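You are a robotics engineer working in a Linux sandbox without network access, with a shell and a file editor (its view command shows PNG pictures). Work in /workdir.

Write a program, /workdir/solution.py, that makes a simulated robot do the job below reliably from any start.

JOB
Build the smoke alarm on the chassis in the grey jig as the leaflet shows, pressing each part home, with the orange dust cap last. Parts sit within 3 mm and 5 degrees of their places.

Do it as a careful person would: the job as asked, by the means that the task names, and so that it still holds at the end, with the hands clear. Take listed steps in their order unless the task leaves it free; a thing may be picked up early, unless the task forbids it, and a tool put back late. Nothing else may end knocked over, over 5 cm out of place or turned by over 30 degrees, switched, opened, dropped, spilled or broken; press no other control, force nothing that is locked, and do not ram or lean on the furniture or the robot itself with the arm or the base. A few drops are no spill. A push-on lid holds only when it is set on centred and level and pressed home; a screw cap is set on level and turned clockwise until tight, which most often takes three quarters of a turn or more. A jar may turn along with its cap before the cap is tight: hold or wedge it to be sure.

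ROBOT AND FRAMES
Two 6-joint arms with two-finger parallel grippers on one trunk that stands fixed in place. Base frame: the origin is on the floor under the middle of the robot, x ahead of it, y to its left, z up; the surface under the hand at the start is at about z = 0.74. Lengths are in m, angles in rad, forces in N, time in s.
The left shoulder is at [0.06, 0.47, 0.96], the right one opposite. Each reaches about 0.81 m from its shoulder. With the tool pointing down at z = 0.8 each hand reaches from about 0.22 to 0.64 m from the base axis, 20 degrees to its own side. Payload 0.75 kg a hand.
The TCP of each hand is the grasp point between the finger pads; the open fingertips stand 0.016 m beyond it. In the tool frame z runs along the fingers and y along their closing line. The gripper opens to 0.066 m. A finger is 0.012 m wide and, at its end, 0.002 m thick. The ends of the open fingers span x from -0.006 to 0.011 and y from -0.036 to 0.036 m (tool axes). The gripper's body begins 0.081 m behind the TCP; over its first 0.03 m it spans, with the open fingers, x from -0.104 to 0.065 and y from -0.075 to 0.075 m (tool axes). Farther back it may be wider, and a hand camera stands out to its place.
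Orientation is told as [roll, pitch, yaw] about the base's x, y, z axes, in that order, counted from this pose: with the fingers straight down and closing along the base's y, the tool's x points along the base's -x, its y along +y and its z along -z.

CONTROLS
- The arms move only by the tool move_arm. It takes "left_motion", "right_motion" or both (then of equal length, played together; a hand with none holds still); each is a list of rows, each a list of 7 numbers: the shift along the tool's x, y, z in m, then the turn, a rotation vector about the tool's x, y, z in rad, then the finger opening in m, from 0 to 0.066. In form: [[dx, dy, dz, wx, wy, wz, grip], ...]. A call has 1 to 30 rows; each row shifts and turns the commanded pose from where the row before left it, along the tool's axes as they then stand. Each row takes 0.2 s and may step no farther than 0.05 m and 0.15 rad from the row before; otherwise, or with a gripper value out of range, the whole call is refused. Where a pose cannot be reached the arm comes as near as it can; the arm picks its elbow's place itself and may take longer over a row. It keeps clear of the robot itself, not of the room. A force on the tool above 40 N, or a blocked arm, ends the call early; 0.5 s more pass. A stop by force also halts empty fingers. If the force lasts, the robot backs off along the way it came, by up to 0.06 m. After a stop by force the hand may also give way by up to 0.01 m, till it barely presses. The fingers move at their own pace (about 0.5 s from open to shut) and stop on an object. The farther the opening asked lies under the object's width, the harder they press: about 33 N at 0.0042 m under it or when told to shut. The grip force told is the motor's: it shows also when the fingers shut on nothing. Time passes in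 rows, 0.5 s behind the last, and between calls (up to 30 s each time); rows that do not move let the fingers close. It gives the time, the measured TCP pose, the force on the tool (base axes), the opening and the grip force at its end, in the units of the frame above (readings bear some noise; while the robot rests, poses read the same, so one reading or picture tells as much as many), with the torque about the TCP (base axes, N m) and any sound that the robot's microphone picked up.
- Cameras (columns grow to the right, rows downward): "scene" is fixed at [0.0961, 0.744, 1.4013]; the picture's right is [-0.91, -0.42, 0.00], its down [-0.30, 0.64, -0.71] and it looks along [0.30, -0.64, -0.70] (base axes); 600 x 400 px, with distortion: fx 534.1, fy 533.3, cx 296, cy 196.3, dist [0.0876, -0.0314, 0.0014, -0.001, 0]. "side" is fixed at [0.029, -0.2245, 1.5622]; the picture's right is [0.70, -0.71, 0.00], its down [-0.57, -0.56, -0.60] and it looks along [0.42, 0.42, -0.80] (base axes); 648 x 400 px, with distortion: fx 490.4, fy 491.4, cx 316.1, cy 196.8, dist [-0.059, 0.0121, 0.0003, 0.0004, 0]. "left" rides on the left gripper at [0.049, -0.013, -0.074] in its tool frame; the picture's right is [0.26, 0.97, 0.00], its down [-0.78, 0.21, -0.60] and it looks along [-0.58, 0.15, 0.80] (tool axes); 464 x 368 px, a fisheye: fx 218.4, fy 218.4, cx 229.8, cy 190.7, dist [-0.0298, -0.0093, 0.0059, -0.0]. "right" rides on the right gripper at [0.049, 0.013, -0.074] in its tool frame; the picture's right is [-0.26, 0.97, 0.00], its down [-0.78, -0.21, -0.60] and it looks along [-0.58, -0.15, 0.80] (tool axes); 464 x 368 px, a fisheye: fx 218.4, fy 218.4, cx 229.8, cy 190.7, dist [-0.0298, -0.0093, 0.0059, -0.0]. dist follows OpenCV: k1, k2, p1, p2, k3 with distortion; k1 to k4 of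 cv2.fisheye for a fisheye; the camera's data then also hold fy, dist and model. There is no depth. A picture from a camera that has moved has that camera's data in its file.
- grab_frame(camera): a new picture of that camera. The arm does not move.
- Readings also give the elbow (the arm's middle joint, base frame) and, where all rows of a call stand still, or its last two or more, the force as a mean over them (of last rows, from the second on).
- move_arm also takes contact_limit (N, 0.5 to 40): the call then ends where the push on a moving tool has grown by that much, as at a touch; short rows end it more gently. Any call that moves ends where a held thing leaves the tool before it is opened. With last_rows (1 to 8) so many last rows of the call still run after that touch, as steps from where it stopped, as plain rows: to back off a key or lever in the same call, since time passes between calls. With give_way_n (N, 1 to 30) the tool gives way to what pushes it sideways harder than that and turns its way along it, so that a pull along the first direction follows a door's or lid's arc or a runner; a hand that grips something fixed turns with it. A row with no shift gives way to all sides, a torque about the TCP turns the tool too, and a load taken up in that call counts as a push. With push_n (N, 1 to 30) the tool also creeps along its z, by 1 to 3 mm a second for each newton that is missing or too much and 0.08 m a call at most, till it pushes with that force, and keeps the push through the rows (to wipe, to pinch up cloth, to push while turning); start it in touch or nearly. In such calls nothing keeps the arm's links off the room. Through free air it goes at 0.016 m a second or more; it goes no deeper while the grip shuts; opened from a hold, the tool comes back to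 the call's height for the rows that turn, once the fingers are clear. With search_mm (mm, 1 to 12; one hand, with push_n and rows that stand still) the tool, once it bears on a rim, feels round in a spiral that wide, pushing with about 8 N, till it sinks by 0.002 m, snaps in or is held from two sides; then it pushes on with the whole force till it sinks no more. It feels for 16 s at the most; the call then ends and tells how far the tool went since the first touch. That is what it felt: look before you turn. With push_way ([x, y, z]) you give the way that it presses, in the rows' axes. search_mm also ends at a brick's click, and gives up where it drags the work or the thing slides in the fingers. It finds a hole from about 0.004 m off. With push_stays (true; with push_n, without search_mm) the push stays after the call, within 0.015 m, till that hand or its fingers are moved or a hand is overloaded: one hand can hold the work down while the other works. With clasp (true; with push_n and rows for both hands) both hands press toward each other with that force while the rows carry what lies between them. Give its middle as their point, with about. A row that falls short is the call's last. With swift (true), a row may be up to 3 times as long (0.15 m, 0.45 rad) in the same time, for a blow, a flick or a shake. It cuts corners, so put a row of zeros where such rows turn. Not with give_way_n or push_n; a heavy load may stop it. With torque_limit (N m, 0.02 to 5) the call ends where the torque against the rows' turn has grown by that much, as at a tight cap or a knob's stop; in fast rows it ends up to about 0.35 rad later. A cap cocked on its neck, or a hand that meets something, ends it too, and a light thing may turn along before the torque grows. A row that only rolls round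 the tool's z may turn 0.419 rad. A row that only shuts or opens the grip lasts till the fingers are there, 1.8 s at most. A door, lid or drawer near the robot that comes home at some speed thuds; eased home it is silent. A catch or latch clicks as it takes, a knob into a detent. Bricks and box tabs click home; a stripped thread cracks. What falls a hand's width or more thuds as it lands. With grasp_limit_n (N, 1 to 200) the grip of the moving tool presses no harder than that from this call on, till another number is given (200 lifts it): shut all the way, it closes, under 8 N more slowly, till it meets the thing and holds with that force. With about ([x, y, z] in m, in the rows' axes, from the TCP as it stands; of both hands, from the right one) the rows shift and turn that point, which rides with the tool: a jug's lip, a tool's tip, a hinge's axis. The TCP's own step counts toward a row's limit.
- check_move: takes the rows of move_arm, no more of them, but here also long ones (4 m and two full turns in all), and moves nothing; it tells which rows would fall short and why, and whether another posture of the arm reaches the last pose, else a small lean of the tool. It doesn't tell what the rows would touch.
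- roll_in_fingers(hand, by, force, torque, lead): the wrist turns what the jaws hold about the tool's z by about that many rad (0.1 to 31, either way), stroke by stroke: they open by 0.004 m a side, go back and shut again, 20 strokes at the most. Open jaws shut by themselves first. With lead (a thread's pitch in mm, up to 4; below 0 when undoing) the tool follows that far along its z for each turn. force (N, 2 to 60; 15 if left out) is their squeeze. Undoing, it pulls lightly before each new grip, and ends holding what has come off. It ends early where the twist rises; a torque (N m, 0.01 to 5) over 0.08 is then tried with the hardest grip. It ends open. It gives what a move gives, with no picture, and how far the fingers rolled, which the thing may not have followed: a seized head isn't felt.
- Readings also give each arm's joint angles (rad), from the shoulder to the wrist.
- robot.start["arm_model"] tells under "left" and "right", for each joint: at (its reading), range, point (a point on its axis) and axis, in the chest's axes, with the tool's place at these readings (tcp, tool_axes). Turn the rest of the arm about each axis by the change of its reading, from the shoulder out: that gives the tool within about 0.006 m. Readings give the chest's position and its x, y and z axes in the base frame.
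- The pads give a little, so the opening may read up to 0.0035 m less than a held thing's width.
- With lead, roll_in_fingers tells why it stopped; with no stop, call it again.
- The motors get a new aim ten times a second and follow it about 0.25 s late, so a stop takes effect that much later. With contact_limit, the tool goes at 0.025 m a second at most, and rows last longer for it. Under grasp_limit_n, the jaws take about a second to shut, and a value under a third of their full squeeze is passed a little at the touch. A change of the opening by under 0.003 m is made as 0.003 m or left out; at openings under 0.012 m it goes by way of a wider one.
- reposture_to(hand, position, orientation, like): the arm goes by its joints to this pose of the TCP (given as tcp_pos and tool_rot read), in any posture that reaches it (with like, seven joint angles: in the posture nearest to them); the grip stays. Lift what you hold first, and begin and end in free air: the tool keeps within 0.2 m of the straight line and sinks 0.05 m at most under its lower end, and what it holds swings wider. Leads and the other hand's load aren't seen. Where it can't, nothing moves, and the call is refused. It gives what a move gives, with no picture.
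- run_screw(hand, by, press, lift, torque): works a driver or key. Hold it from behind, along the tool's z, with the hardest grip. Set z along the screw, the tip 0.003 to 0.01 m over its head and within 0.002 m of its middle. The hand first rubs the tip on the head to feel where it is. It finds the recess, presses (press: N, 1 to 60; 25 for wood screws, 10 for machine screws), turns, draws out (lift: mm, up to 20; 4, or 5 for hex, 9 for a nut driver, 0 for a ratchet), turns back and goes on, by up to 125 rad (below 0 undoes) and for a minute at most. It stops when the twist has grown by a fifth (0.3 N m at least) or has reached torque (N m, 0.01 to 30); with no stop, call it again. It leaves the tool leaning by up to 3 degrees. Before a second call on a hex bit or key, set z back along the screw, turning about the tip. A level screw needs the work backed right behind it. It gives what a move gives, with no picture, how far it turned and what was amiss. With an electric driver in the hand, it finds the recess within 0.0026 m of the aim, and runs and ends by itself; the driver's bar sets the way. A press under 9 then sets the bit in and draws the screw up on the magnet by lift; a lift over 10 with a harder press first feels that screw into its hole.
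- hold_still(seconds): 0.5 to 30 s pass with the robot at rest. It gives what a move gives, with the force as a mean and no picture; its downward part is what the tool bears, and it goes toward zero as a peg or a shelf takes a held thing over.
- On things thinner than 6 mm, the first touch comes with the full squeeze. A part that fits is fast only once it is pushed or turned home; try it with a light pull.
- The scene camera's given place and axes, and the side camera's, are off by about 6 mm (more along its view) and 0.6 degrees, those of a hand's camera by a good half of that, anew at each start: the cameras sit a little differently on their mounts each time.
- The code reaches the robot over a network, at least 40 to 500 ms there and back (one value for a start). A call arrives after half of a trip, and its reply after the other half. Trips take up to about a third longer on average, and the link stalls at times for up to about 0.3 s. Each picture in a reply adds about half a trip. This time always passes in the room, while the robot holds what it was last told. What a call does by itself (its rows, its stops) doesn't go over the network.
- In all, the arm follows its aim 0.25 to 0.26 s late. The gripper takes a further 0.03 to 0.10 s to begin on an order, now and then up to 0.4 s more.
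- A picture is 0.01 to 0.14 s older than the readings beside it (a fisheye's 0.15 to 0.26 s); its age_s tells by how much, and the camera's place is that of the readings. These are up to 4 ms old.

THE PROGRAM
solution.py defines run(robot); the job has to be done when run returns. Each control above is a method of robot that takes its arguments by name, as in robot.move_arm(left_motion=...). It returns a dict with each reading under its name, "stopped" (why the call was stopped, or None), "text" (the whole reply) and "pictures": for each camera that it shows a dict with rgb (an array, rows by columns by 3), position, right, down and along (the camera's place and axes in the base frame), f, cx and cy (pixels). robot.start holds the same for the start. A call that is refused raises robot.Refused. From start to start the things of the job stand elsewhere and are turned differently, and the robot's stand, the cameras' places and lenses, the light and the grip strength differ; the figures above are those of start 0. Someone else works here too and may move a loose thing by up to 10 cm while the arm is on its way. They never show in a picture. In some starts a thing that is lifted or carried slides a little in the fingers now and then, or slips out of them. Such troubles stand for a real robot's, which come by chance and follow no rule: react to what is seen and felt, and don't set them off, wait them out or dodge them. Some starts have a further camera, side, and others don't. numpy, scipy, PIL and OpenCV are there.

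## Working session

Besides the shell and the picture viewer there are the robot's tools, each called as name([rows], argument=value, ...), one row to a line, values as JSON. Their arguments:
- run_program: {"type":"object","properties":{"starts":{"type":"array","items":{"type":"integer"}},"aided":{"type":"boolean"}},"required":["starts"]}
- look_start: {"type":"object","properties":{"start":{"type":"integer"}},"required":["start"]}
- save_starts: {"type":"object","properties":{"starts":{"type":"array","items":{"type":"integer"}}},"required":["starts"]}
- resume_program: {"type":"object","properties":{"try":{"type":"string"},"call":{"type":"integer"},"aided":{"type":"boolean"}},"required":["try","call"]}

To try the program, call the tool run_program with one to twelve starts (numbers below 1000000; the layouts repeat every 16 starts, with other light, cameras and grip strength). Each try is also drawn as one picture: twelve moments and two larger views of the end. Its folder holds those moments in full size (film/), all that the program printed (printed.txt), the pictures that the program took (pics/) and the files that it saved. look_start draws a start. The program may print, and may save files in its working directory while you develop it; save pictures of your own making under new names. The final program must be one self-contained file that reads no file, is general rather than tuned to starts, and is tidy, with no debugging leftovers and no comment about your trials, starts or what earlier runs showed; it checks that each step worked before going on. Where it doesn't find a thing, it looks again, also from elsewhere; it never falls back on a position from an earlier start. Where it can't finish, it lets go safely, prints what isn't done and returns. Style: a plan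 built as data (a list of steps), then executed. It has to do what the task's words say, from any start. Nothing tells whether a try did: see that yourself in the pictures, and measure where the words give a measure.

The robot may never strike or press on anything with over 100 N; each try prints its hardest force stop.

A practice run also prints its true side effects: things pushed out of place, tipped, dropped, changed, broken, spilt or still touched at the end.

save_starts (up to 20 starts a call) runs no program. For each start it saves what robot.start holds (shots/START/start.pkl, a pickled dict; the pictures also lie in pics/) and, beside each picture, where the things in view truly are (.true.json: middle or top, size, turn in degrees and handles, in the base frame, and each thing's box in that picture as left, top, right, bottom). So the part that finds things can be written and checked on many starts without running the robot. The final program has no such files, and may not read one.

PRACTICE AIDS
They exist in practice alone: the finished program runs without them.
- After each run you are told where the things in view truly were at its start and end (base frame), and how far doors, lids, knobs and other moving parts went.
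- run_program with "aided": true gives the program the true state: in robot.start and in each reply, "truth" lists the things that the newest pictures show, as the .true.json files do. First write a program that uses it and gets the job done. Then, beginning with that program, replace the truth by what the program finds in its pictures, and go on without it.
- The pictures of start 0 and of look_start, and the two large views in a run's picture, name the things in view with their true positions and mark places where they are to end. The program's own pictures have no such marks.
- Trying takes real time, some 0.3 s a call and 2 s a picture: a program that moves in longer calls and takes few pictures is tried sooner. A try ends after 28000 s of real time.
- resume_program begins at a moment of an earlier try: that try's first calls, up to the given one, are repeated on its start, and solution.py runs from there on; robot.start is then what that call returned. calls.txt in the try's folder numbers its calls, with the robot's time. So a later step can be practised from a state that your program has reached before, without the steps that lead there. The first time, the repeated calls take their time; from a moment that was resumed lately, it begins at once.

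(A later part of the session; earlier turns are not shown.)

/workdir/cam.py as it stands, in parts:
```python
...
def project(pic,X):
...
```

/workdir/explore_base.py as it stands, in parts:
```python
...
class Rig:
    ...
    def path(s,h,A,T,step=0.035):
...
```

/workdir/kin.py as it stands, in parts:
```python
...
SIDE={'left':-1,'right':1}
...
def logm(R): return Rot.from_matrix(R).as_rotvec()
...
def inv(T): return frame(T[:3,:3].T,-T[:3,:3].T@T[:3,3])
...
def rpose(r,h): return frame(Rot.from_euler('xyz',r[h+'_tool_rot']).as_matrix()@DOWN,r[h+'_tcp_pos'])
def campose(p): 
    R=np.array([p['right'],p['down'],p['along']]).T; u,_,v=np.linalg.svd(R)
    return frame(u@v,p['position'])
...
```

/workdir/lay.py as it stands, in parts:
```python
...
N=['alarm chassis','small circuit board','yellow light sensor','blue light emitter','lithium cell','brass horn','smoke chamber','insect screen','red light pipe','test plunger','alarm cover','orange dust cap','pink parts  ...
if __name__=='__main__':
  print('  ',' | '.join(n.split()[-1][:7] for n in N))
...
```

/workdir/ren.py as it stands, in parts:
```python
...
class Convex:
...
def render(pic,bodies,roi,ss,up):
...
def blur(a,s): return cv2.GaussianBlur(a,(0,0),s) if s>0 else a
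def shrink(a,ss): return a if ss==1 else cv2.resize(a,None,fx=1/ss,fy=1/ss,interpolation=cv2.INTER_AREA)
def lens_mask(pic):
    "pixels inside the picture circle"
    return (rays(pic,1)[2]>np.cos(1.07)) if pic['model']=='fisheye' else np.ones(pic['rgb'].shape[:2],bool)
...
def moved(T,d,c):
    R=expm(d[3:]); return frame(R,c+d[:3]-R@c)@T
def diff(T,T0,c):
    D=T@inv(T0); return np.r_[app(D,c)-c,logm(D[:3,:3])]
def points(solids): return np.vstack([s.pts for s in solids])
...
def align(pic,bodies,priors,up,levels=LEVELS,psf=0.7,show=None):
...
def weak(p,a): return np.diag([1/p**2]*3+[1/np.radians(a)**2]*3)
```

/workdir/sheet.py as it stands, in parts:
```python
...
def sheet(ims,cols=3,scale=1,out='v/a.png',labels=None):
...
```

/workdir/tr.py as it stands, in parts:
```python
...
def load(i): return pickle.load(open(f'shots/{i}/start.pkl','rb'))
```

View /workdir/v/a.png

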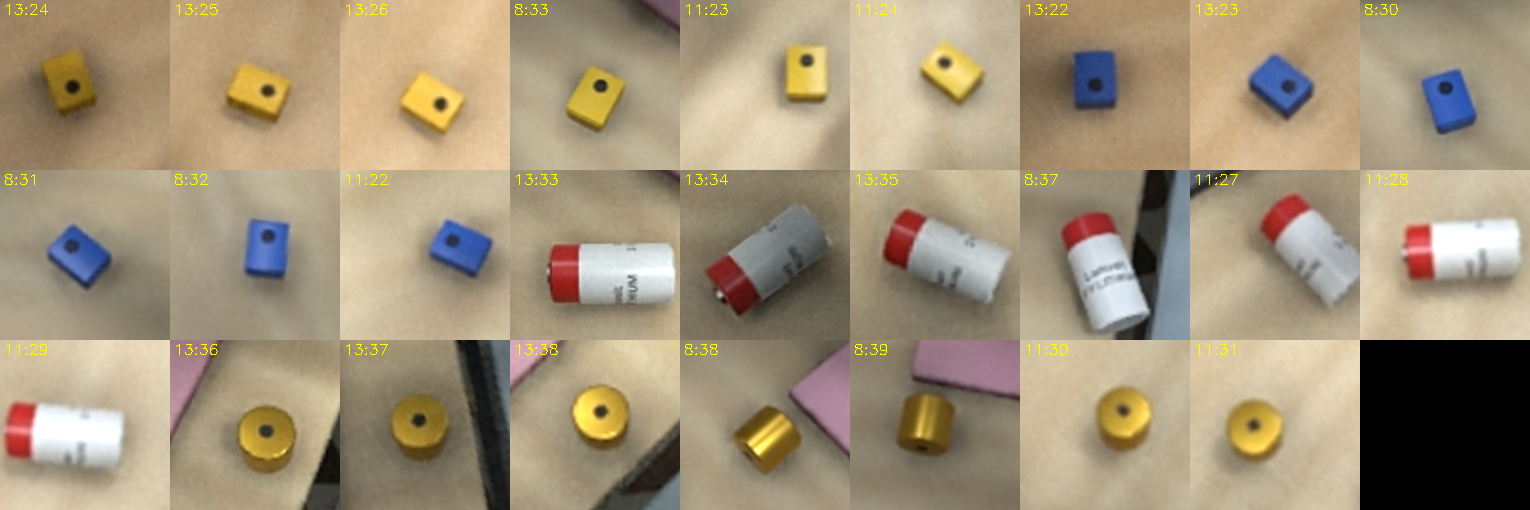

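View /workdir/v/b.png

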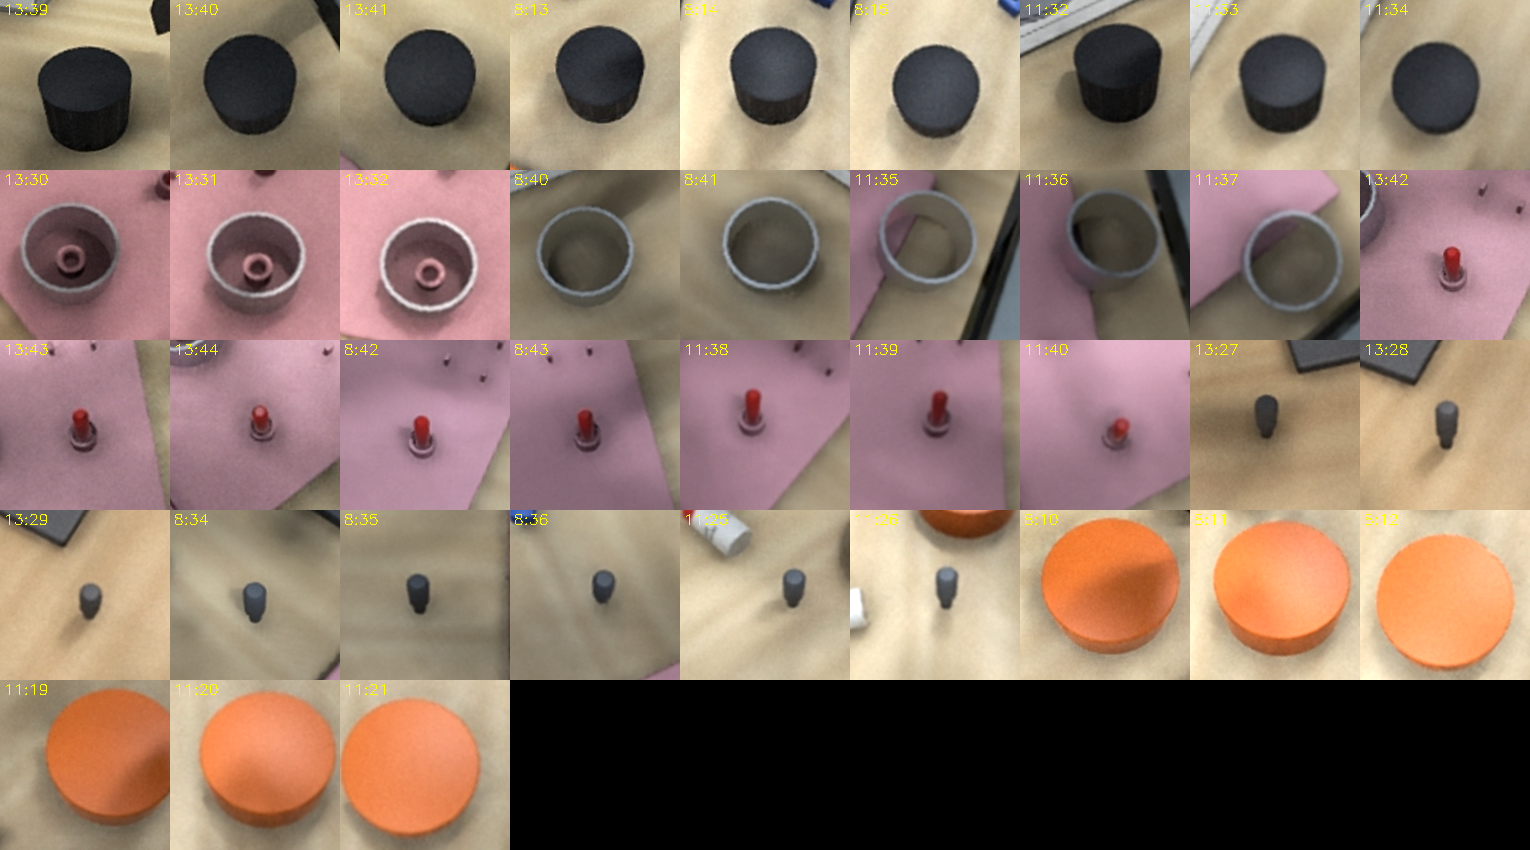

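```bash
cd /workdir && python -c "
from show import *
L=pickle.load(open('runs/004_start0/log.pkl','rb'))
ims=[l['pic']['rgb'][:230,40:420,::-1] for l in L if l['tag']=='leaf']
print(len(ims))
sheet(ims,4,1,labels=list(range(len(ims))))
L=pickle.load(open('runs/007_start13/log.pkl','rb'))
F=[l for l in L if l['tag']=='fingers']
ims=[np.clip((l['pic']['rgb'][:,:,::-1]/255.)**0.55*255,0,255).astype(np.uint8) for l in F]
sheet([ims[i] for i in (0,3,5,7,10,12)],3,1.1,out='v/b.png',labels=[F[i]['cam']+str(F[i]['r'][F[i]['cam']+'_finger_gap']) for i in (0,3,5,7,10,12)])
"
```

```text
8
```

View /workdir/v/a.png

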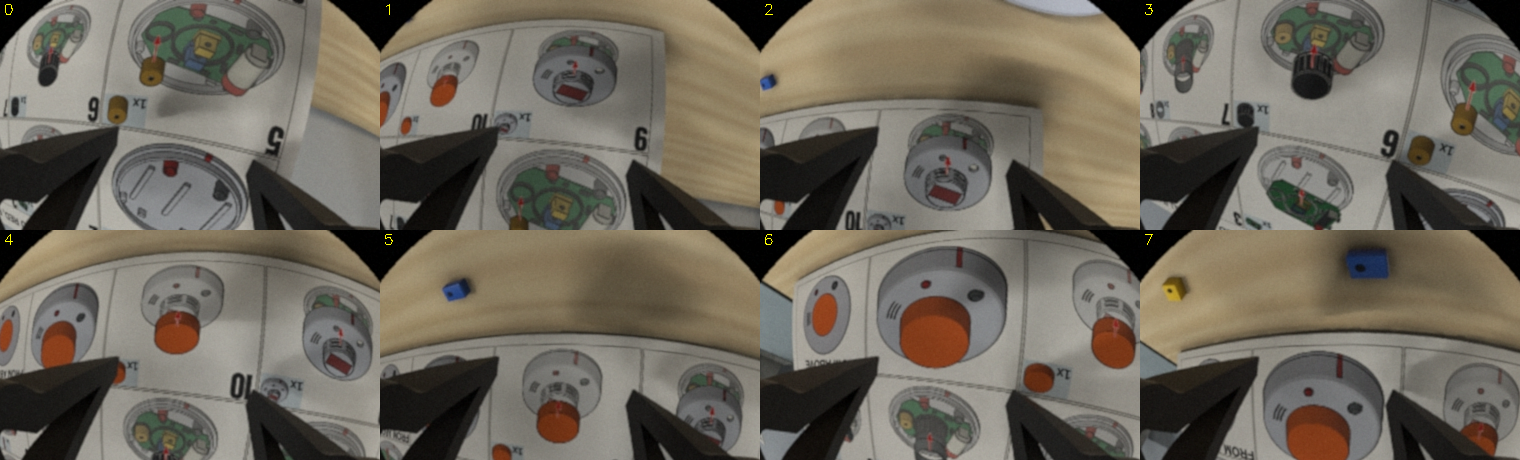

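View /workdir/v/b.png

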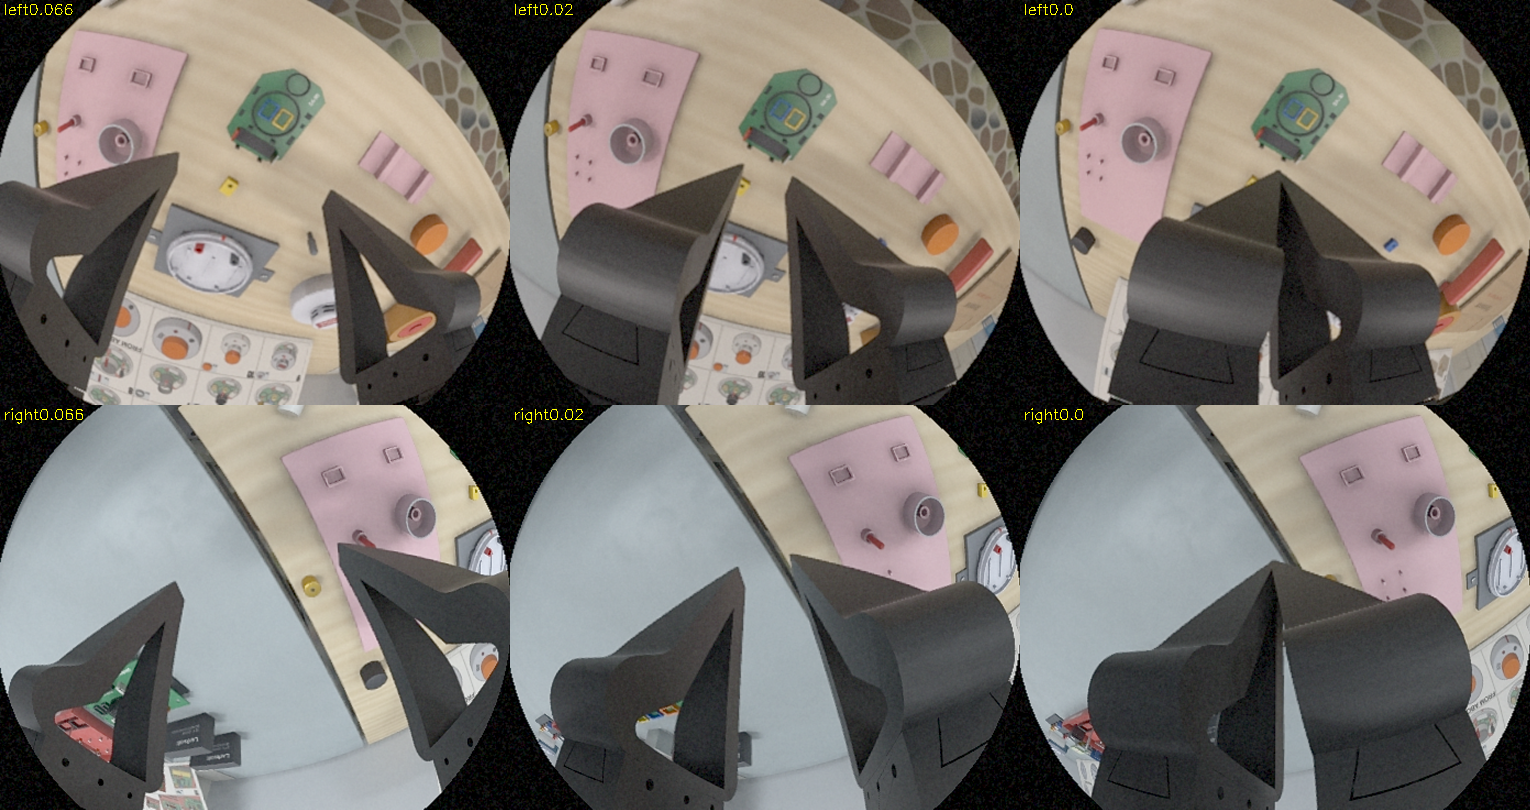

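```bash
cd /workdir && cat > fz.py <<'E'
from show import *
def F(st): return [l for l in pickle.load(open(f'runs/007_start{st}/log.pkl','rb')) if l['tag']=='fingers']
def zoom(l,x0,y0,w,h,k,g=0.5,grid=10):
    im=np.clip((cv2.resize(l['pic']['rgb'][y0:y0+h,x0:x0+w,::-1],None,fx=k,fy=k,interpolation=cv2.INTER_CUBIC)/160.)**g*255,0,255).astype(np.uint8)
    for u in range(-(-x0//grid)*grid,x0+w,grid):
        for v in range(-(-y0//grid)*grid,y0+h,grid):
            cv2.circle(im,(int((u-x0+.5)*k),int((v-y0+.5)*k)),1,(0,255,255),-1)
        if u%(2*grid)==0: cv2.putText(im,str(u),(int((u-x0+.5)*k)-10,10),0,0.35,(0,0,255))
    for v in range(-(-y0//grid)*grid,y0+h,2*grid): cv2.putText(im,str(v),(0,int((v-y0+.5)*k)+4),0,0.35,(0,0,255))
    return im
if __name__=='__main__':
    A=F(13)
    for l in A: print(l['cam'],l['r'][l['cam']+'_finger_gap'],(inv(rpose(l['r'],l['cam']))@campose(l['pic']))[:3].round(4).ravel() if l is A[0] or l is A[7] else '')
    sheet([zoom(A[7],10,130,454,238,3)],1)
E
python fz.py
```

```text
left 0.066 [ 2.564e-01 -7.752e-01 -5.774e-01  4.870e-02  9.666e-01  2.057e-01
  1.530e-01 -1.280e-02  2.000e-04 -5.973e-01  8.020e-01 -7.290e-02]
left 0.05 
left 0.035 
left 0.02 
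left 0.008 
left 0.0 
left 0.066 
right 0.066 [-2.557e-01 -7.754e-01 -5.774e-01  4.900e-02  9.668e-01 -2.049e-01
 -1.529e-01  1.390e-02  3.000e-04 -5.973e-01  8.020e-01 -7.330e-02]
right 0.05 
right 0.035 
right 0.02 
right 0.008 
right 0.0 
right 0.066 
```

View /workdir/v/a.png

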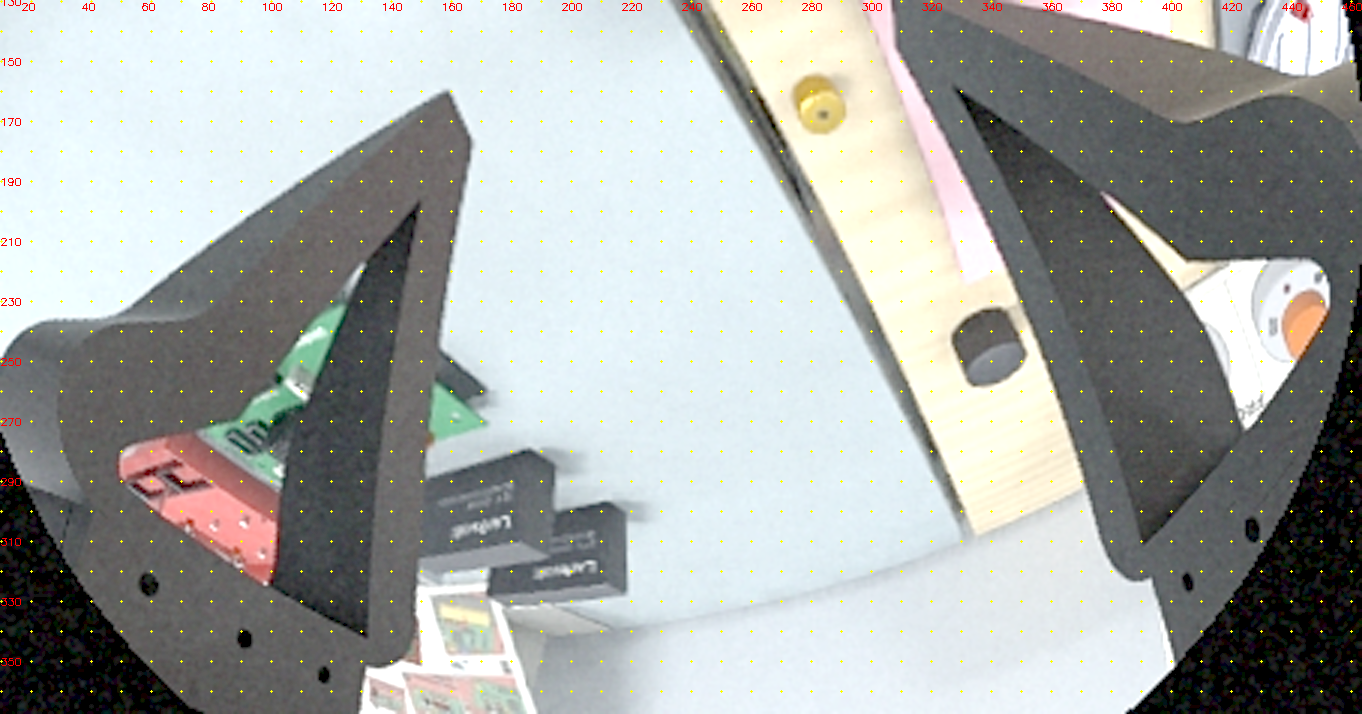

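```bash
cd /workdir && cat > t2.py <<'E'
from fz import *
ims=[];lab=[]
for st in (13,9):
  A=F(st)
  for l in (A[0],A[7]):
    h=l['cam']; M=inv(rpose(l['r'],h))@campose(l['pic']); print(st,h,(M[:3,3]*1000).round(2))
    for sg in (-1,1):
        xs=np.arange(-25,50,.2); zs=np.arange(-75,25,.2); X,Z=np.meshgrid(xs,zs)
        P=np.stack([X,np.full_like(X,sg*33),Z],-1)/1000
        uv=project(l['pic'],app(inv(M),P)).astype(np.float32)
        im=cv2.remap(l['pic']['rgb'],uv[...,0],uv[...,1],cv2.INTER_CUBIC)[:,:,::-1]
        im=np.clip((im/160.)**.5*255,0,255).astype(np.uint8).copy()
        for x in range(-20,50,10):
            for z in range(-70,25,10): cv2.circle(im,(int((x+25)*5),int((z+75)*5)),1 if x or z else 3,(0,255,255) if x and z else (0,0,255),-1)
        ims.append(im); lab.append(f'{st}{h}{sg}')
sheet(ims,4,1,labels=lab)
E
python t2.py
```

```text
13 left [ 48.73 -12.85 -72.93]
13 right [ 48.97  13.87 -73.35]
9 left [ 48.85 -12.46 -73.03]
9 right [ 49.22  13.43 -73.65]
```

View /workdir/v/a.png

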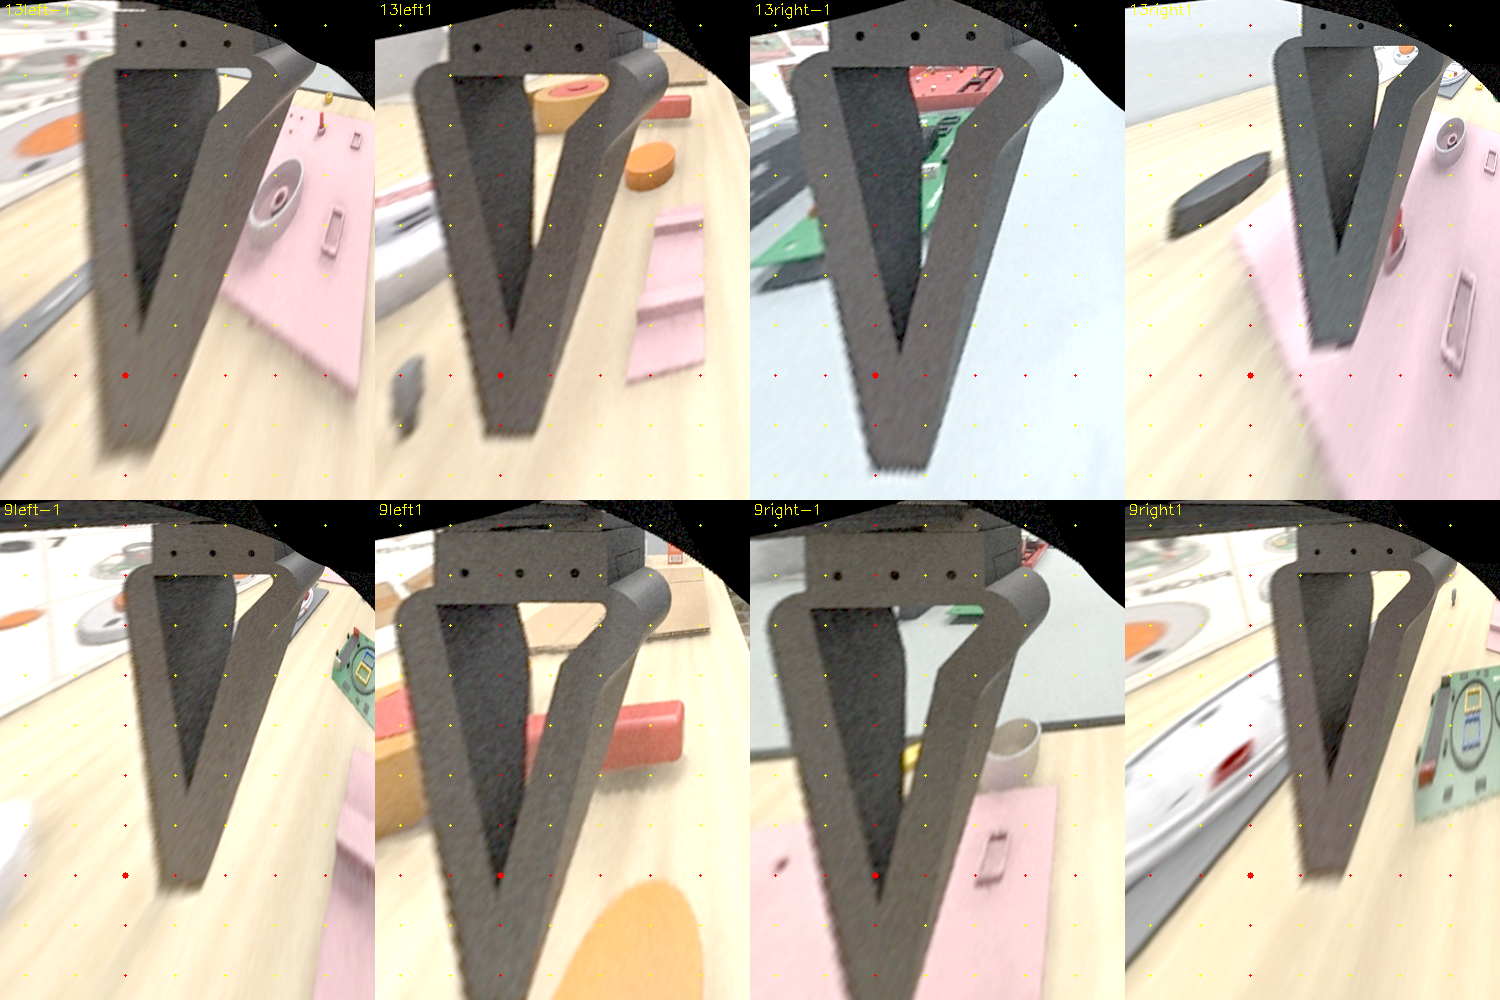

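```bash
cd /workdir && cat > ffit.py <<'E'
from geo import *; from fz import F
FING=(30,29,29)
P0=dict(w=4.8,t0=2.,ti=0.5,ax=-15.7,az=-52.8,pz=-4.5,px=2.5,dx=-9.5,dz=-55.,kx=10.1,kz=-39.,ox=17.5,oz=-36.,t1=16.,t2=21.,t3=21.,nx=25.5,nz=-47.5,mx=26.5,mz=-53.,lx=23.,lz=-57.5,wx=20.5,wz=-51.,bx=21.,b0=-11.,g=0.)
def finger(p,sg,gap):
    g=type('P',(),p)
    def piece(pts):
        o=[]
        for x,z,t in pts:
            y=gap*500+g.g+g.ti*(16-z)/70
            o+=[(x,sg*y,z),(x,sg*(y+t),z)]
        return Convex(o,FING)
    th=lambda z:g.t0+(g.t1-g.t0)*(16-z)/(16-g.oz)
    xa=lambda z:2.5-g.w+(g.ax-2.5+g.w)*(16-z)/(16-g.az)
    return [piece([(2.5-g.w,16,g.t0),(2.5+g.w,16,g.t0),(g.ox,g.oz,g.t1),(g.kx,g.kz,th(g.kz)),(g.px,g.pz,th(g.pz))]),
      piece([(2.5-g.w,16,g.t0),(2.5,16,g.t0),(g.px+.5,g.pz,th(g.pz)),(g.dx,g.dz,th(g.dz)),(g.ax,g.az,th(g.az))]),
      piece([(g.ox,g.oz,g.t1),(g.nx,g.nz,g.t2),(g.mx,g.mz,g.t3),(g.lx,g.lz,g.t3),(g.wx,g.wz,g.t3),(g.kx,g.kz,g.t1)]),
      piece([(g.b0,g.dz,g.t3),(g.bx,g.dz,g.t3),(g.b0,-80,g.t3),(g.bx,-80,g.t3)])]
def both(p,gap): return finger(p,1,gap)+finger(p,-1,gap)
def fitpose(V,p,T,sigs):
    for lev in sigs:
        H=weak(.01,3); b=np.zeros(6); c=app(T,[0,0,0]); sc=[]
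        for l in V:
            S=both(p,l['gap']); Tn,I,s=align(l['pic'],[(S,T)],{0:weak(.006,3)},-T[:3,2]*0,[lev])
            cen=app(T,(points(S).min(0)+points(S).max(0))/2)
            H=H+I[0]; b+=(I[0]+weak(.006,3))@diff(Tn[0],T,cen); sc.append(s[0][0])
        T=moved(T,np.linalg.solve(H,b),cen)
    return T,sc
G=[]
for st in (13,9):
    A=F(st)
    for h in SIDE:
        V=[dict(pic=l['pic'],gap=l['r'][h+'_finger_gap']) for l in A if l['cam']==h][:5]
        l=[l for l in A if l['cam']==h][0]
        G.append(dict(V=V,T=inv(campose(l['pic']))@rpose(l['r'],h),name=(st,h)))
def look(p):
    ims=[]
    for g in G:
        for l in (g['V'][0],g['V'][3]):
            pic=l['pic']; d,f,sh,c,o=render(pic,[(both(p,l['gap']),g['T'])],(0,0,464,368),1,np.zeros(3))
            im=np.clip((pic['rgb'][:,:,::-1]/200.)**.5*255,0,255).astype(np.uint8).copy()
            e=(cv2.dilate(f.astype(np.float32),np.ones((2,2)))!=cv2.erode(f.astype(np.float32),np.ones((2,2))))
            im[e]=(0,255,0); ims.append(im[110:])
    sheet(ims,2,1,out='v/a.png')
if __name__=='__main__':
    p=dict(P0)
    for g in G:
        g['T'],sc=fitpose([g['V'][0],g['V'][3]],p,g['T'],[(4,1,7,.0005)]*3+[LEVELS[0]]*3+[LEVELS[1]]*2)
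        print(g['name'],(inv(g['T'])[:3,3]*1000).round(1),np.round(sc,2))
    pickle.dump([g['T'] for g in G],open('fT.pkl','wb')); look(p)
E
time python ffit.py
```

```text
(13, 'left') [ 45.4 -13.5 -69.8] [0.44 0.43]
(13, 'right') [ 44.8  16.  -65.7] [0.27 0.52]
(9, 'left') [ 44.8 -15.  -73. ] [0.61 0.42]
(9, 'right') [ 44.1  16.8 -70.2] [0.44 0.52]
real	0m9.998s
user	0m9.230s
sys	0m0.667s
```

View /workdir/v/a.png

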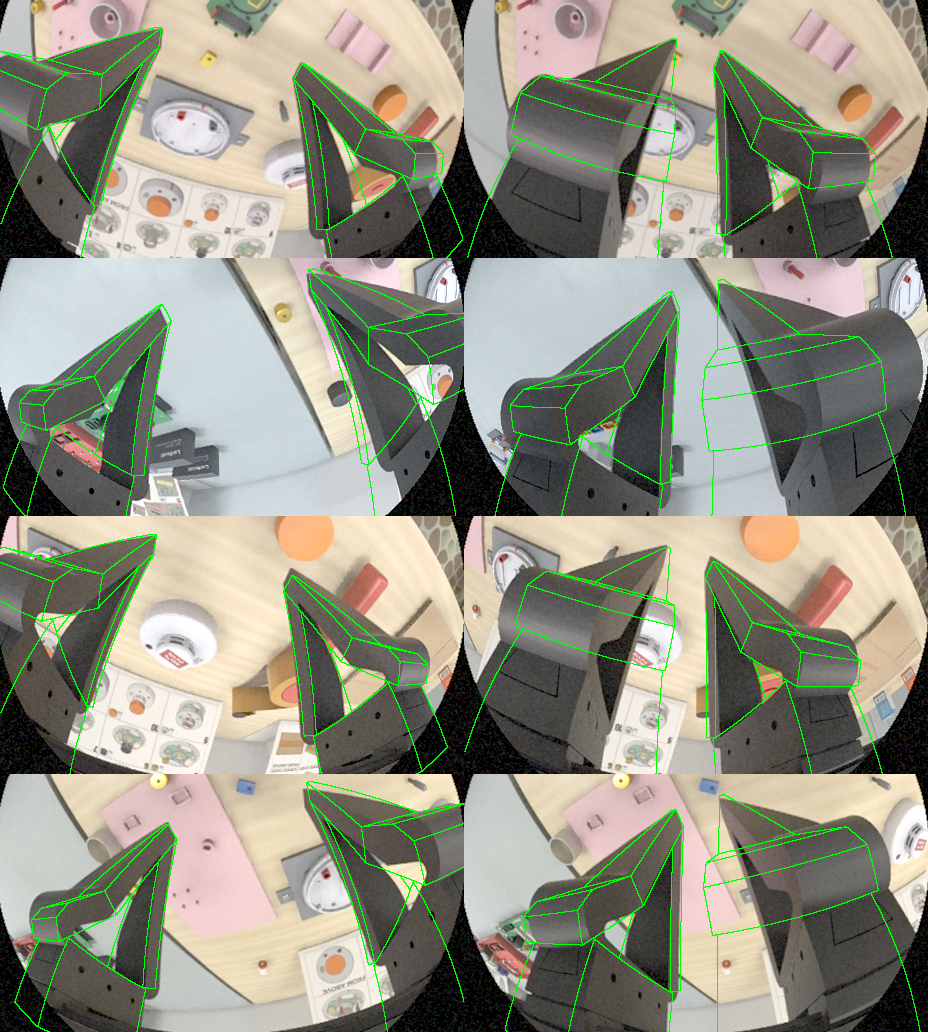

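```bash
cd /workdir && cat > ffit2.py <<'E'
from ffit import *
ROI=(0,110,464,368)
def realmask(pic):
    I=pic['rgb'].astype(np.float32).max(-1)[110:]
    lo=cv2.erode(blur(I,0.7),np.ones((7,7))); hi=cv2.dilate(blur(I,0.7),np.ones((7,7)))
    m=np.where((lo<55)&(hi>75),np.clip((hi-I)/(hi-lo+1e-3),0,1),(I<62)*1.)
    return m.astype(np.float32)
def model(p,l,T,ss):
    d,f,sh,c,o=render(l['pic'],[(l['S'] if p is None else both(p,l['gap']),T)],ROI,ss,np.zeros(3)); return shrink((f>0).astype(np.float32),ss)
if __name__=='__main__':
  p=dict(P0,ti=6.,t1=12.,t2=16.,t3=16.)
  if os.path.exists('fp.json'): 
    p=json.load(open('fp.json'))
    for g,T in zip(G,pickle.load(open('fT.pkl','rb'))): g['T']=T
  keys=[k for k in p if k not in('px',)]; n=len(keys)
  for g in G:
    g['V']=[g['V'][i] for i in (0,2,4)]
    for l in g['V']: l['m']=realmask(l['pic']); l['ok']=cv2.erode(lens_mask(l['pic']).astype(np.uint8),np.ones((15,15)))[110:]>0; l['ok'][215:]=False
  for sig in eval(sys.argv[1]):
    N=n+6*len(G); A=np.zeros((N,N)); b=np.zeros(N); cost=0; ss=1; st=0.25*sig+0.3
    for gi,g in enumerate(G):
        c=g['T'][:3,3]
        for l in g['V']:
            l['S']=both(p,l['gap']); M=model(None,l,g['T'],2); near=l['ok']&(np.abs(blur(M,sig+1)-.5)<.48)
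            r=blur(l['m']-M,sig)[near]; w=1/(1+(r/0.2)**2); cost+=(r*r*w).sum()
            J=[blur(model({**p,k:p[k]+st/2},l,g['T'],ss)-model({**p,k:p[k]-st/2},l,g['T'],ss),sig)[near]/st for k in keys]
            for k in range(6):
                e=np.eye(6)[k]*(1e-3 if k<3 else 0.01745)*st/2
                J.append(blur(model(None,l,moved(g['T'],e,c),ss)-model(None,l,moved(g['T'],-e,c),ss),sig)[near]/st)
            J=np.array(J); ix=np.r_[np.arange(n),n+6*gi+np.arange(6)]
            A[np.ix_(ix,ix)]+=(J*w)@J.T; b[ix]+=(J*w)@r
    pr=np.r_[np.ones(n)*.3,np.tile([.1,.1,.1,60,60,60],len(G))]; x0=np.zeros(N)
    for gi,g in enumerate(G):
        st_,h=g['name']; l=[l for l in F(st_) if l['cam']==h][0]; T0=inv(campose(l['pic']))@rpose(l['r'],h)
        x0[n+6*gi+3:n+6*gi+6]=np.degrees(logm(g['T'][:3,:3]@T0[:3,:3].T))
    d=np.linalg.solve(A+np.diag(pr),b-pr*x0)
    for k,x in zip(keys,d): p[k]=round(p[k]+float(np.clip(x,-2.5,2.5)),2)
    for gi,g in enumerate(G): g['T']=moved(g['T'],d[n+6*gi:n+6*gi+6]*([1e-3]*3+[.01745]*3),g['T'][:3,3])
    print(sig,round(cost),[(inv(g['T'])[:3,3]*1000).round(1).tolist() for g in G],x0[n:].reshape(-1,6)[:,3:].round(2).tolist(),flush=True)
    json.dump(p,open('fp.json','w')); pickle.dump([g['T'] for g in G],open('fT.pkl','wb'))
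  print(p)
  for g in G: g['V']=[g['V'][0]]*3+[g['V'][2]]
  look(p)
E
rm -f fp.json; time python ffit2.py "[6,6,5,4,3,3,2,2]"
```

```text
6 6394 [[48.7, -12.1, -71.8], [47.8, 12.8, -72.0], [48.8, -11.6, -73.4], [48.6, 12.4, -73.6]] [[0.0, 0.0, 0.0], [0.0, 0.0, 0.0], [0.0, 0.0, 0.0], [0.0, 0.0, 0.0]]
6 5292 [[48.9, -11.8, -70.7], [46.8, 11.9, -71.2], [48.7, -10.5, -74.2], [48.1, 11.4, -74.2]] [[-0.51, 0.34, 0.14], [0.1, -0.02, 0.08], [0.27, -0.45, -0.05], [0.24, 0.37, 0.11]]
5 3767 [[49.3, -11.9, -71.1], [46.2, 11.5, -71.4], [48.5, -9.8, -75.3], [47.8, 10.5, -75.5]] [[-0.68, 0.5, 0.2], [0.22, -0.07, 0.07], [0.19, -0.63, -0.06], [0.36, 0.61, 0.11]]
4 2598 [[49.6, -12.1, -71.6], [45.9, 11.3, -71.5], [48.5, -9.3, -76.1], [47.7, 9.7, -76.5]] [[-0.75, 0.49, 0.19], [0.35, 0.02, -0.03], [0.06, -0.59, 0.08], [0.42, 0.61, -0.03]]
3 1802 [[49.8, -12.4, -71.8], [45.7, 10.9, -71.3], [48.5, -9.0, -76.4], [47.6, 9.2, -76.8]] [[-0.71, 0.44, 0.15], [0.53, 0.13, -0.1], [-0.06, -0.46, 0.13], [0.43, 0.46, -0.23]]
3 1536 [[49.9, -12.6, -71.8], [45.3, 10.7, -70.9], [48.5, -8.8, -76.5], [47.5, 8.7, -76.9]] [[-0.68, 0.37, 0.15], [0.64, 0.14, -0.11], [-0.13, -0.33, 0.09], [0.43, 0.25, -0.36]]
2 1271 [[50.0, -12.7, -71.9], [45.1, 10.4, -70.7], [48.5, -8.8, -76.6], [47.4, 8.5, -77.0]] [[-0.6, 0.28, 0.17], [0.63, 0.15, -0.09], [-0.18, -0.24, 0.07], [0.34, 0.05, -0.37]]
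2 1188 [[50.0, -12.8, -71.9], [44.9, 10.2, -70.5], [48.4, -8.7, -76.6], [47.4, 8.4, -77.0]] [[-0.54, 0.25, 0.17], [0.61, 0.14, -0.07], [-0.19, -0.21, 0.05], [0.31, -0.08, -0.38]]
{'w': 4.87, 't0': -2.57, 'ti': 4.14, 'ax': -26.89, 'az': -53.43, 'pz': -1.35, 'px': 2.5, 'dx': -21.07, 'dz': -56.35, 'kx': 9.39, 'kz': -43.22, 'ox': 19.2, 'oz': -38.02, 't1': 17.66, 't2': 17.72, 't3': 15.19, 'nx': 27.76, 'nz': -48.71, 'mx': 28.76, 'mz': -56.47, 'lx': 23.48, 'lz': -60.87, 'wx': 20.5, 'wz': -51.0, 'bx': 21.76, 'b0': -21.44, 'g': 2.77}
real	1m28.626s
user	1m27.932s
sys	0m0.585s
```

View /workdir/v/a.png

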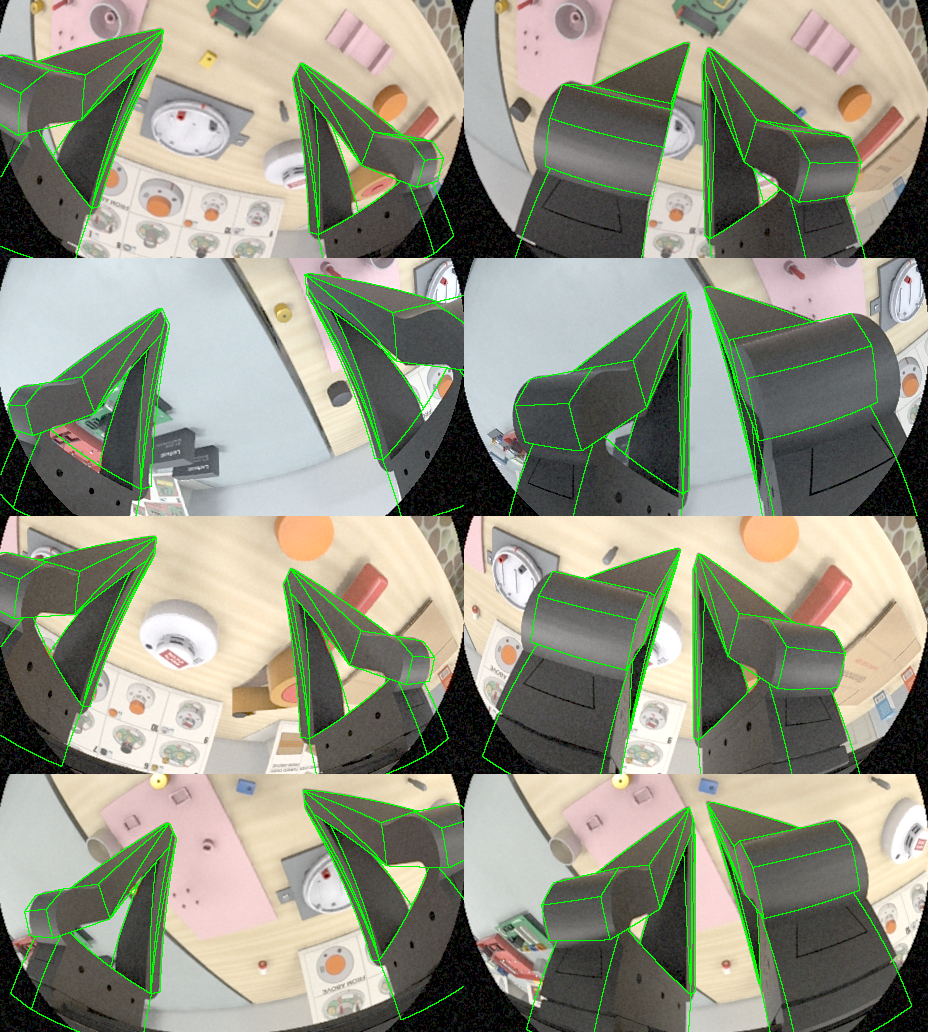

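```bash
cd /workdir && python - <<'E'
import json
p=json.load(open('fp.json')); p.update(g=0.1,t0=2.,ti=6.7,t1=17.7,t2=17.7,t3=15.5,ax=-21,dx=-15,b0=-16)
json.dump(p,open('fp.json','w'))
E
sed -i "s/if k not in('px',)/if k not in('px','t0')/" ffit2.py; time python ffit2.py "[4,3,3,2,2,1.5,1.5,1,1,1]" | tail -3
```

```text
1 828 [[50.4, -13.2, -72.4], [43.9, 9.1, -69.3], [48.7, -8.8, -77.1], [47.5, 8.3, -77.5]] [[-0.25, 0.12, 0.2], [0.1, -0.33, 0.11], [-0.07, -0.16, 0.01], [0.33, -0.23, -0.39]]
1 824 [[50.4, -13.2, -72.4], [43.9, 9.1, -69.3], [48.7, -8.8, -77.1], [47.5, 8.3, -77.5]] [[-0.25, 0.13, 0.2], [0.1, -0.34, 0.11], [-0.07, -0.16, 0.01], [0.33, -0.24, -0.4]]
{'w': 4.96, 't0': 2.0, 'ti': 6.71, 'ax': -27.18, 'az': -54.76, 'pz': 1.09, 'px': 2.5, 'dx': -22.23, 'dz': -56.92, 'kx': 9.7, 'kz': -43.38, 'ox': 18.85, 'oz': -38.07, 't1': 18.8, 't2': 19.83, 't3': 18.47, 'nx': 26.87, 'nz': -47.72, 'mx': 27.18, 'mz': -55.01, 'lx': 22.44, 'lz': -60.45, 'wx': 20.5, 'wz': -51.0, 'bx': 19.3, 'b0': -21.2, 'g': 0.22}
real	1m40.250s
user	1m39.515s
sys	0m0.638s
```

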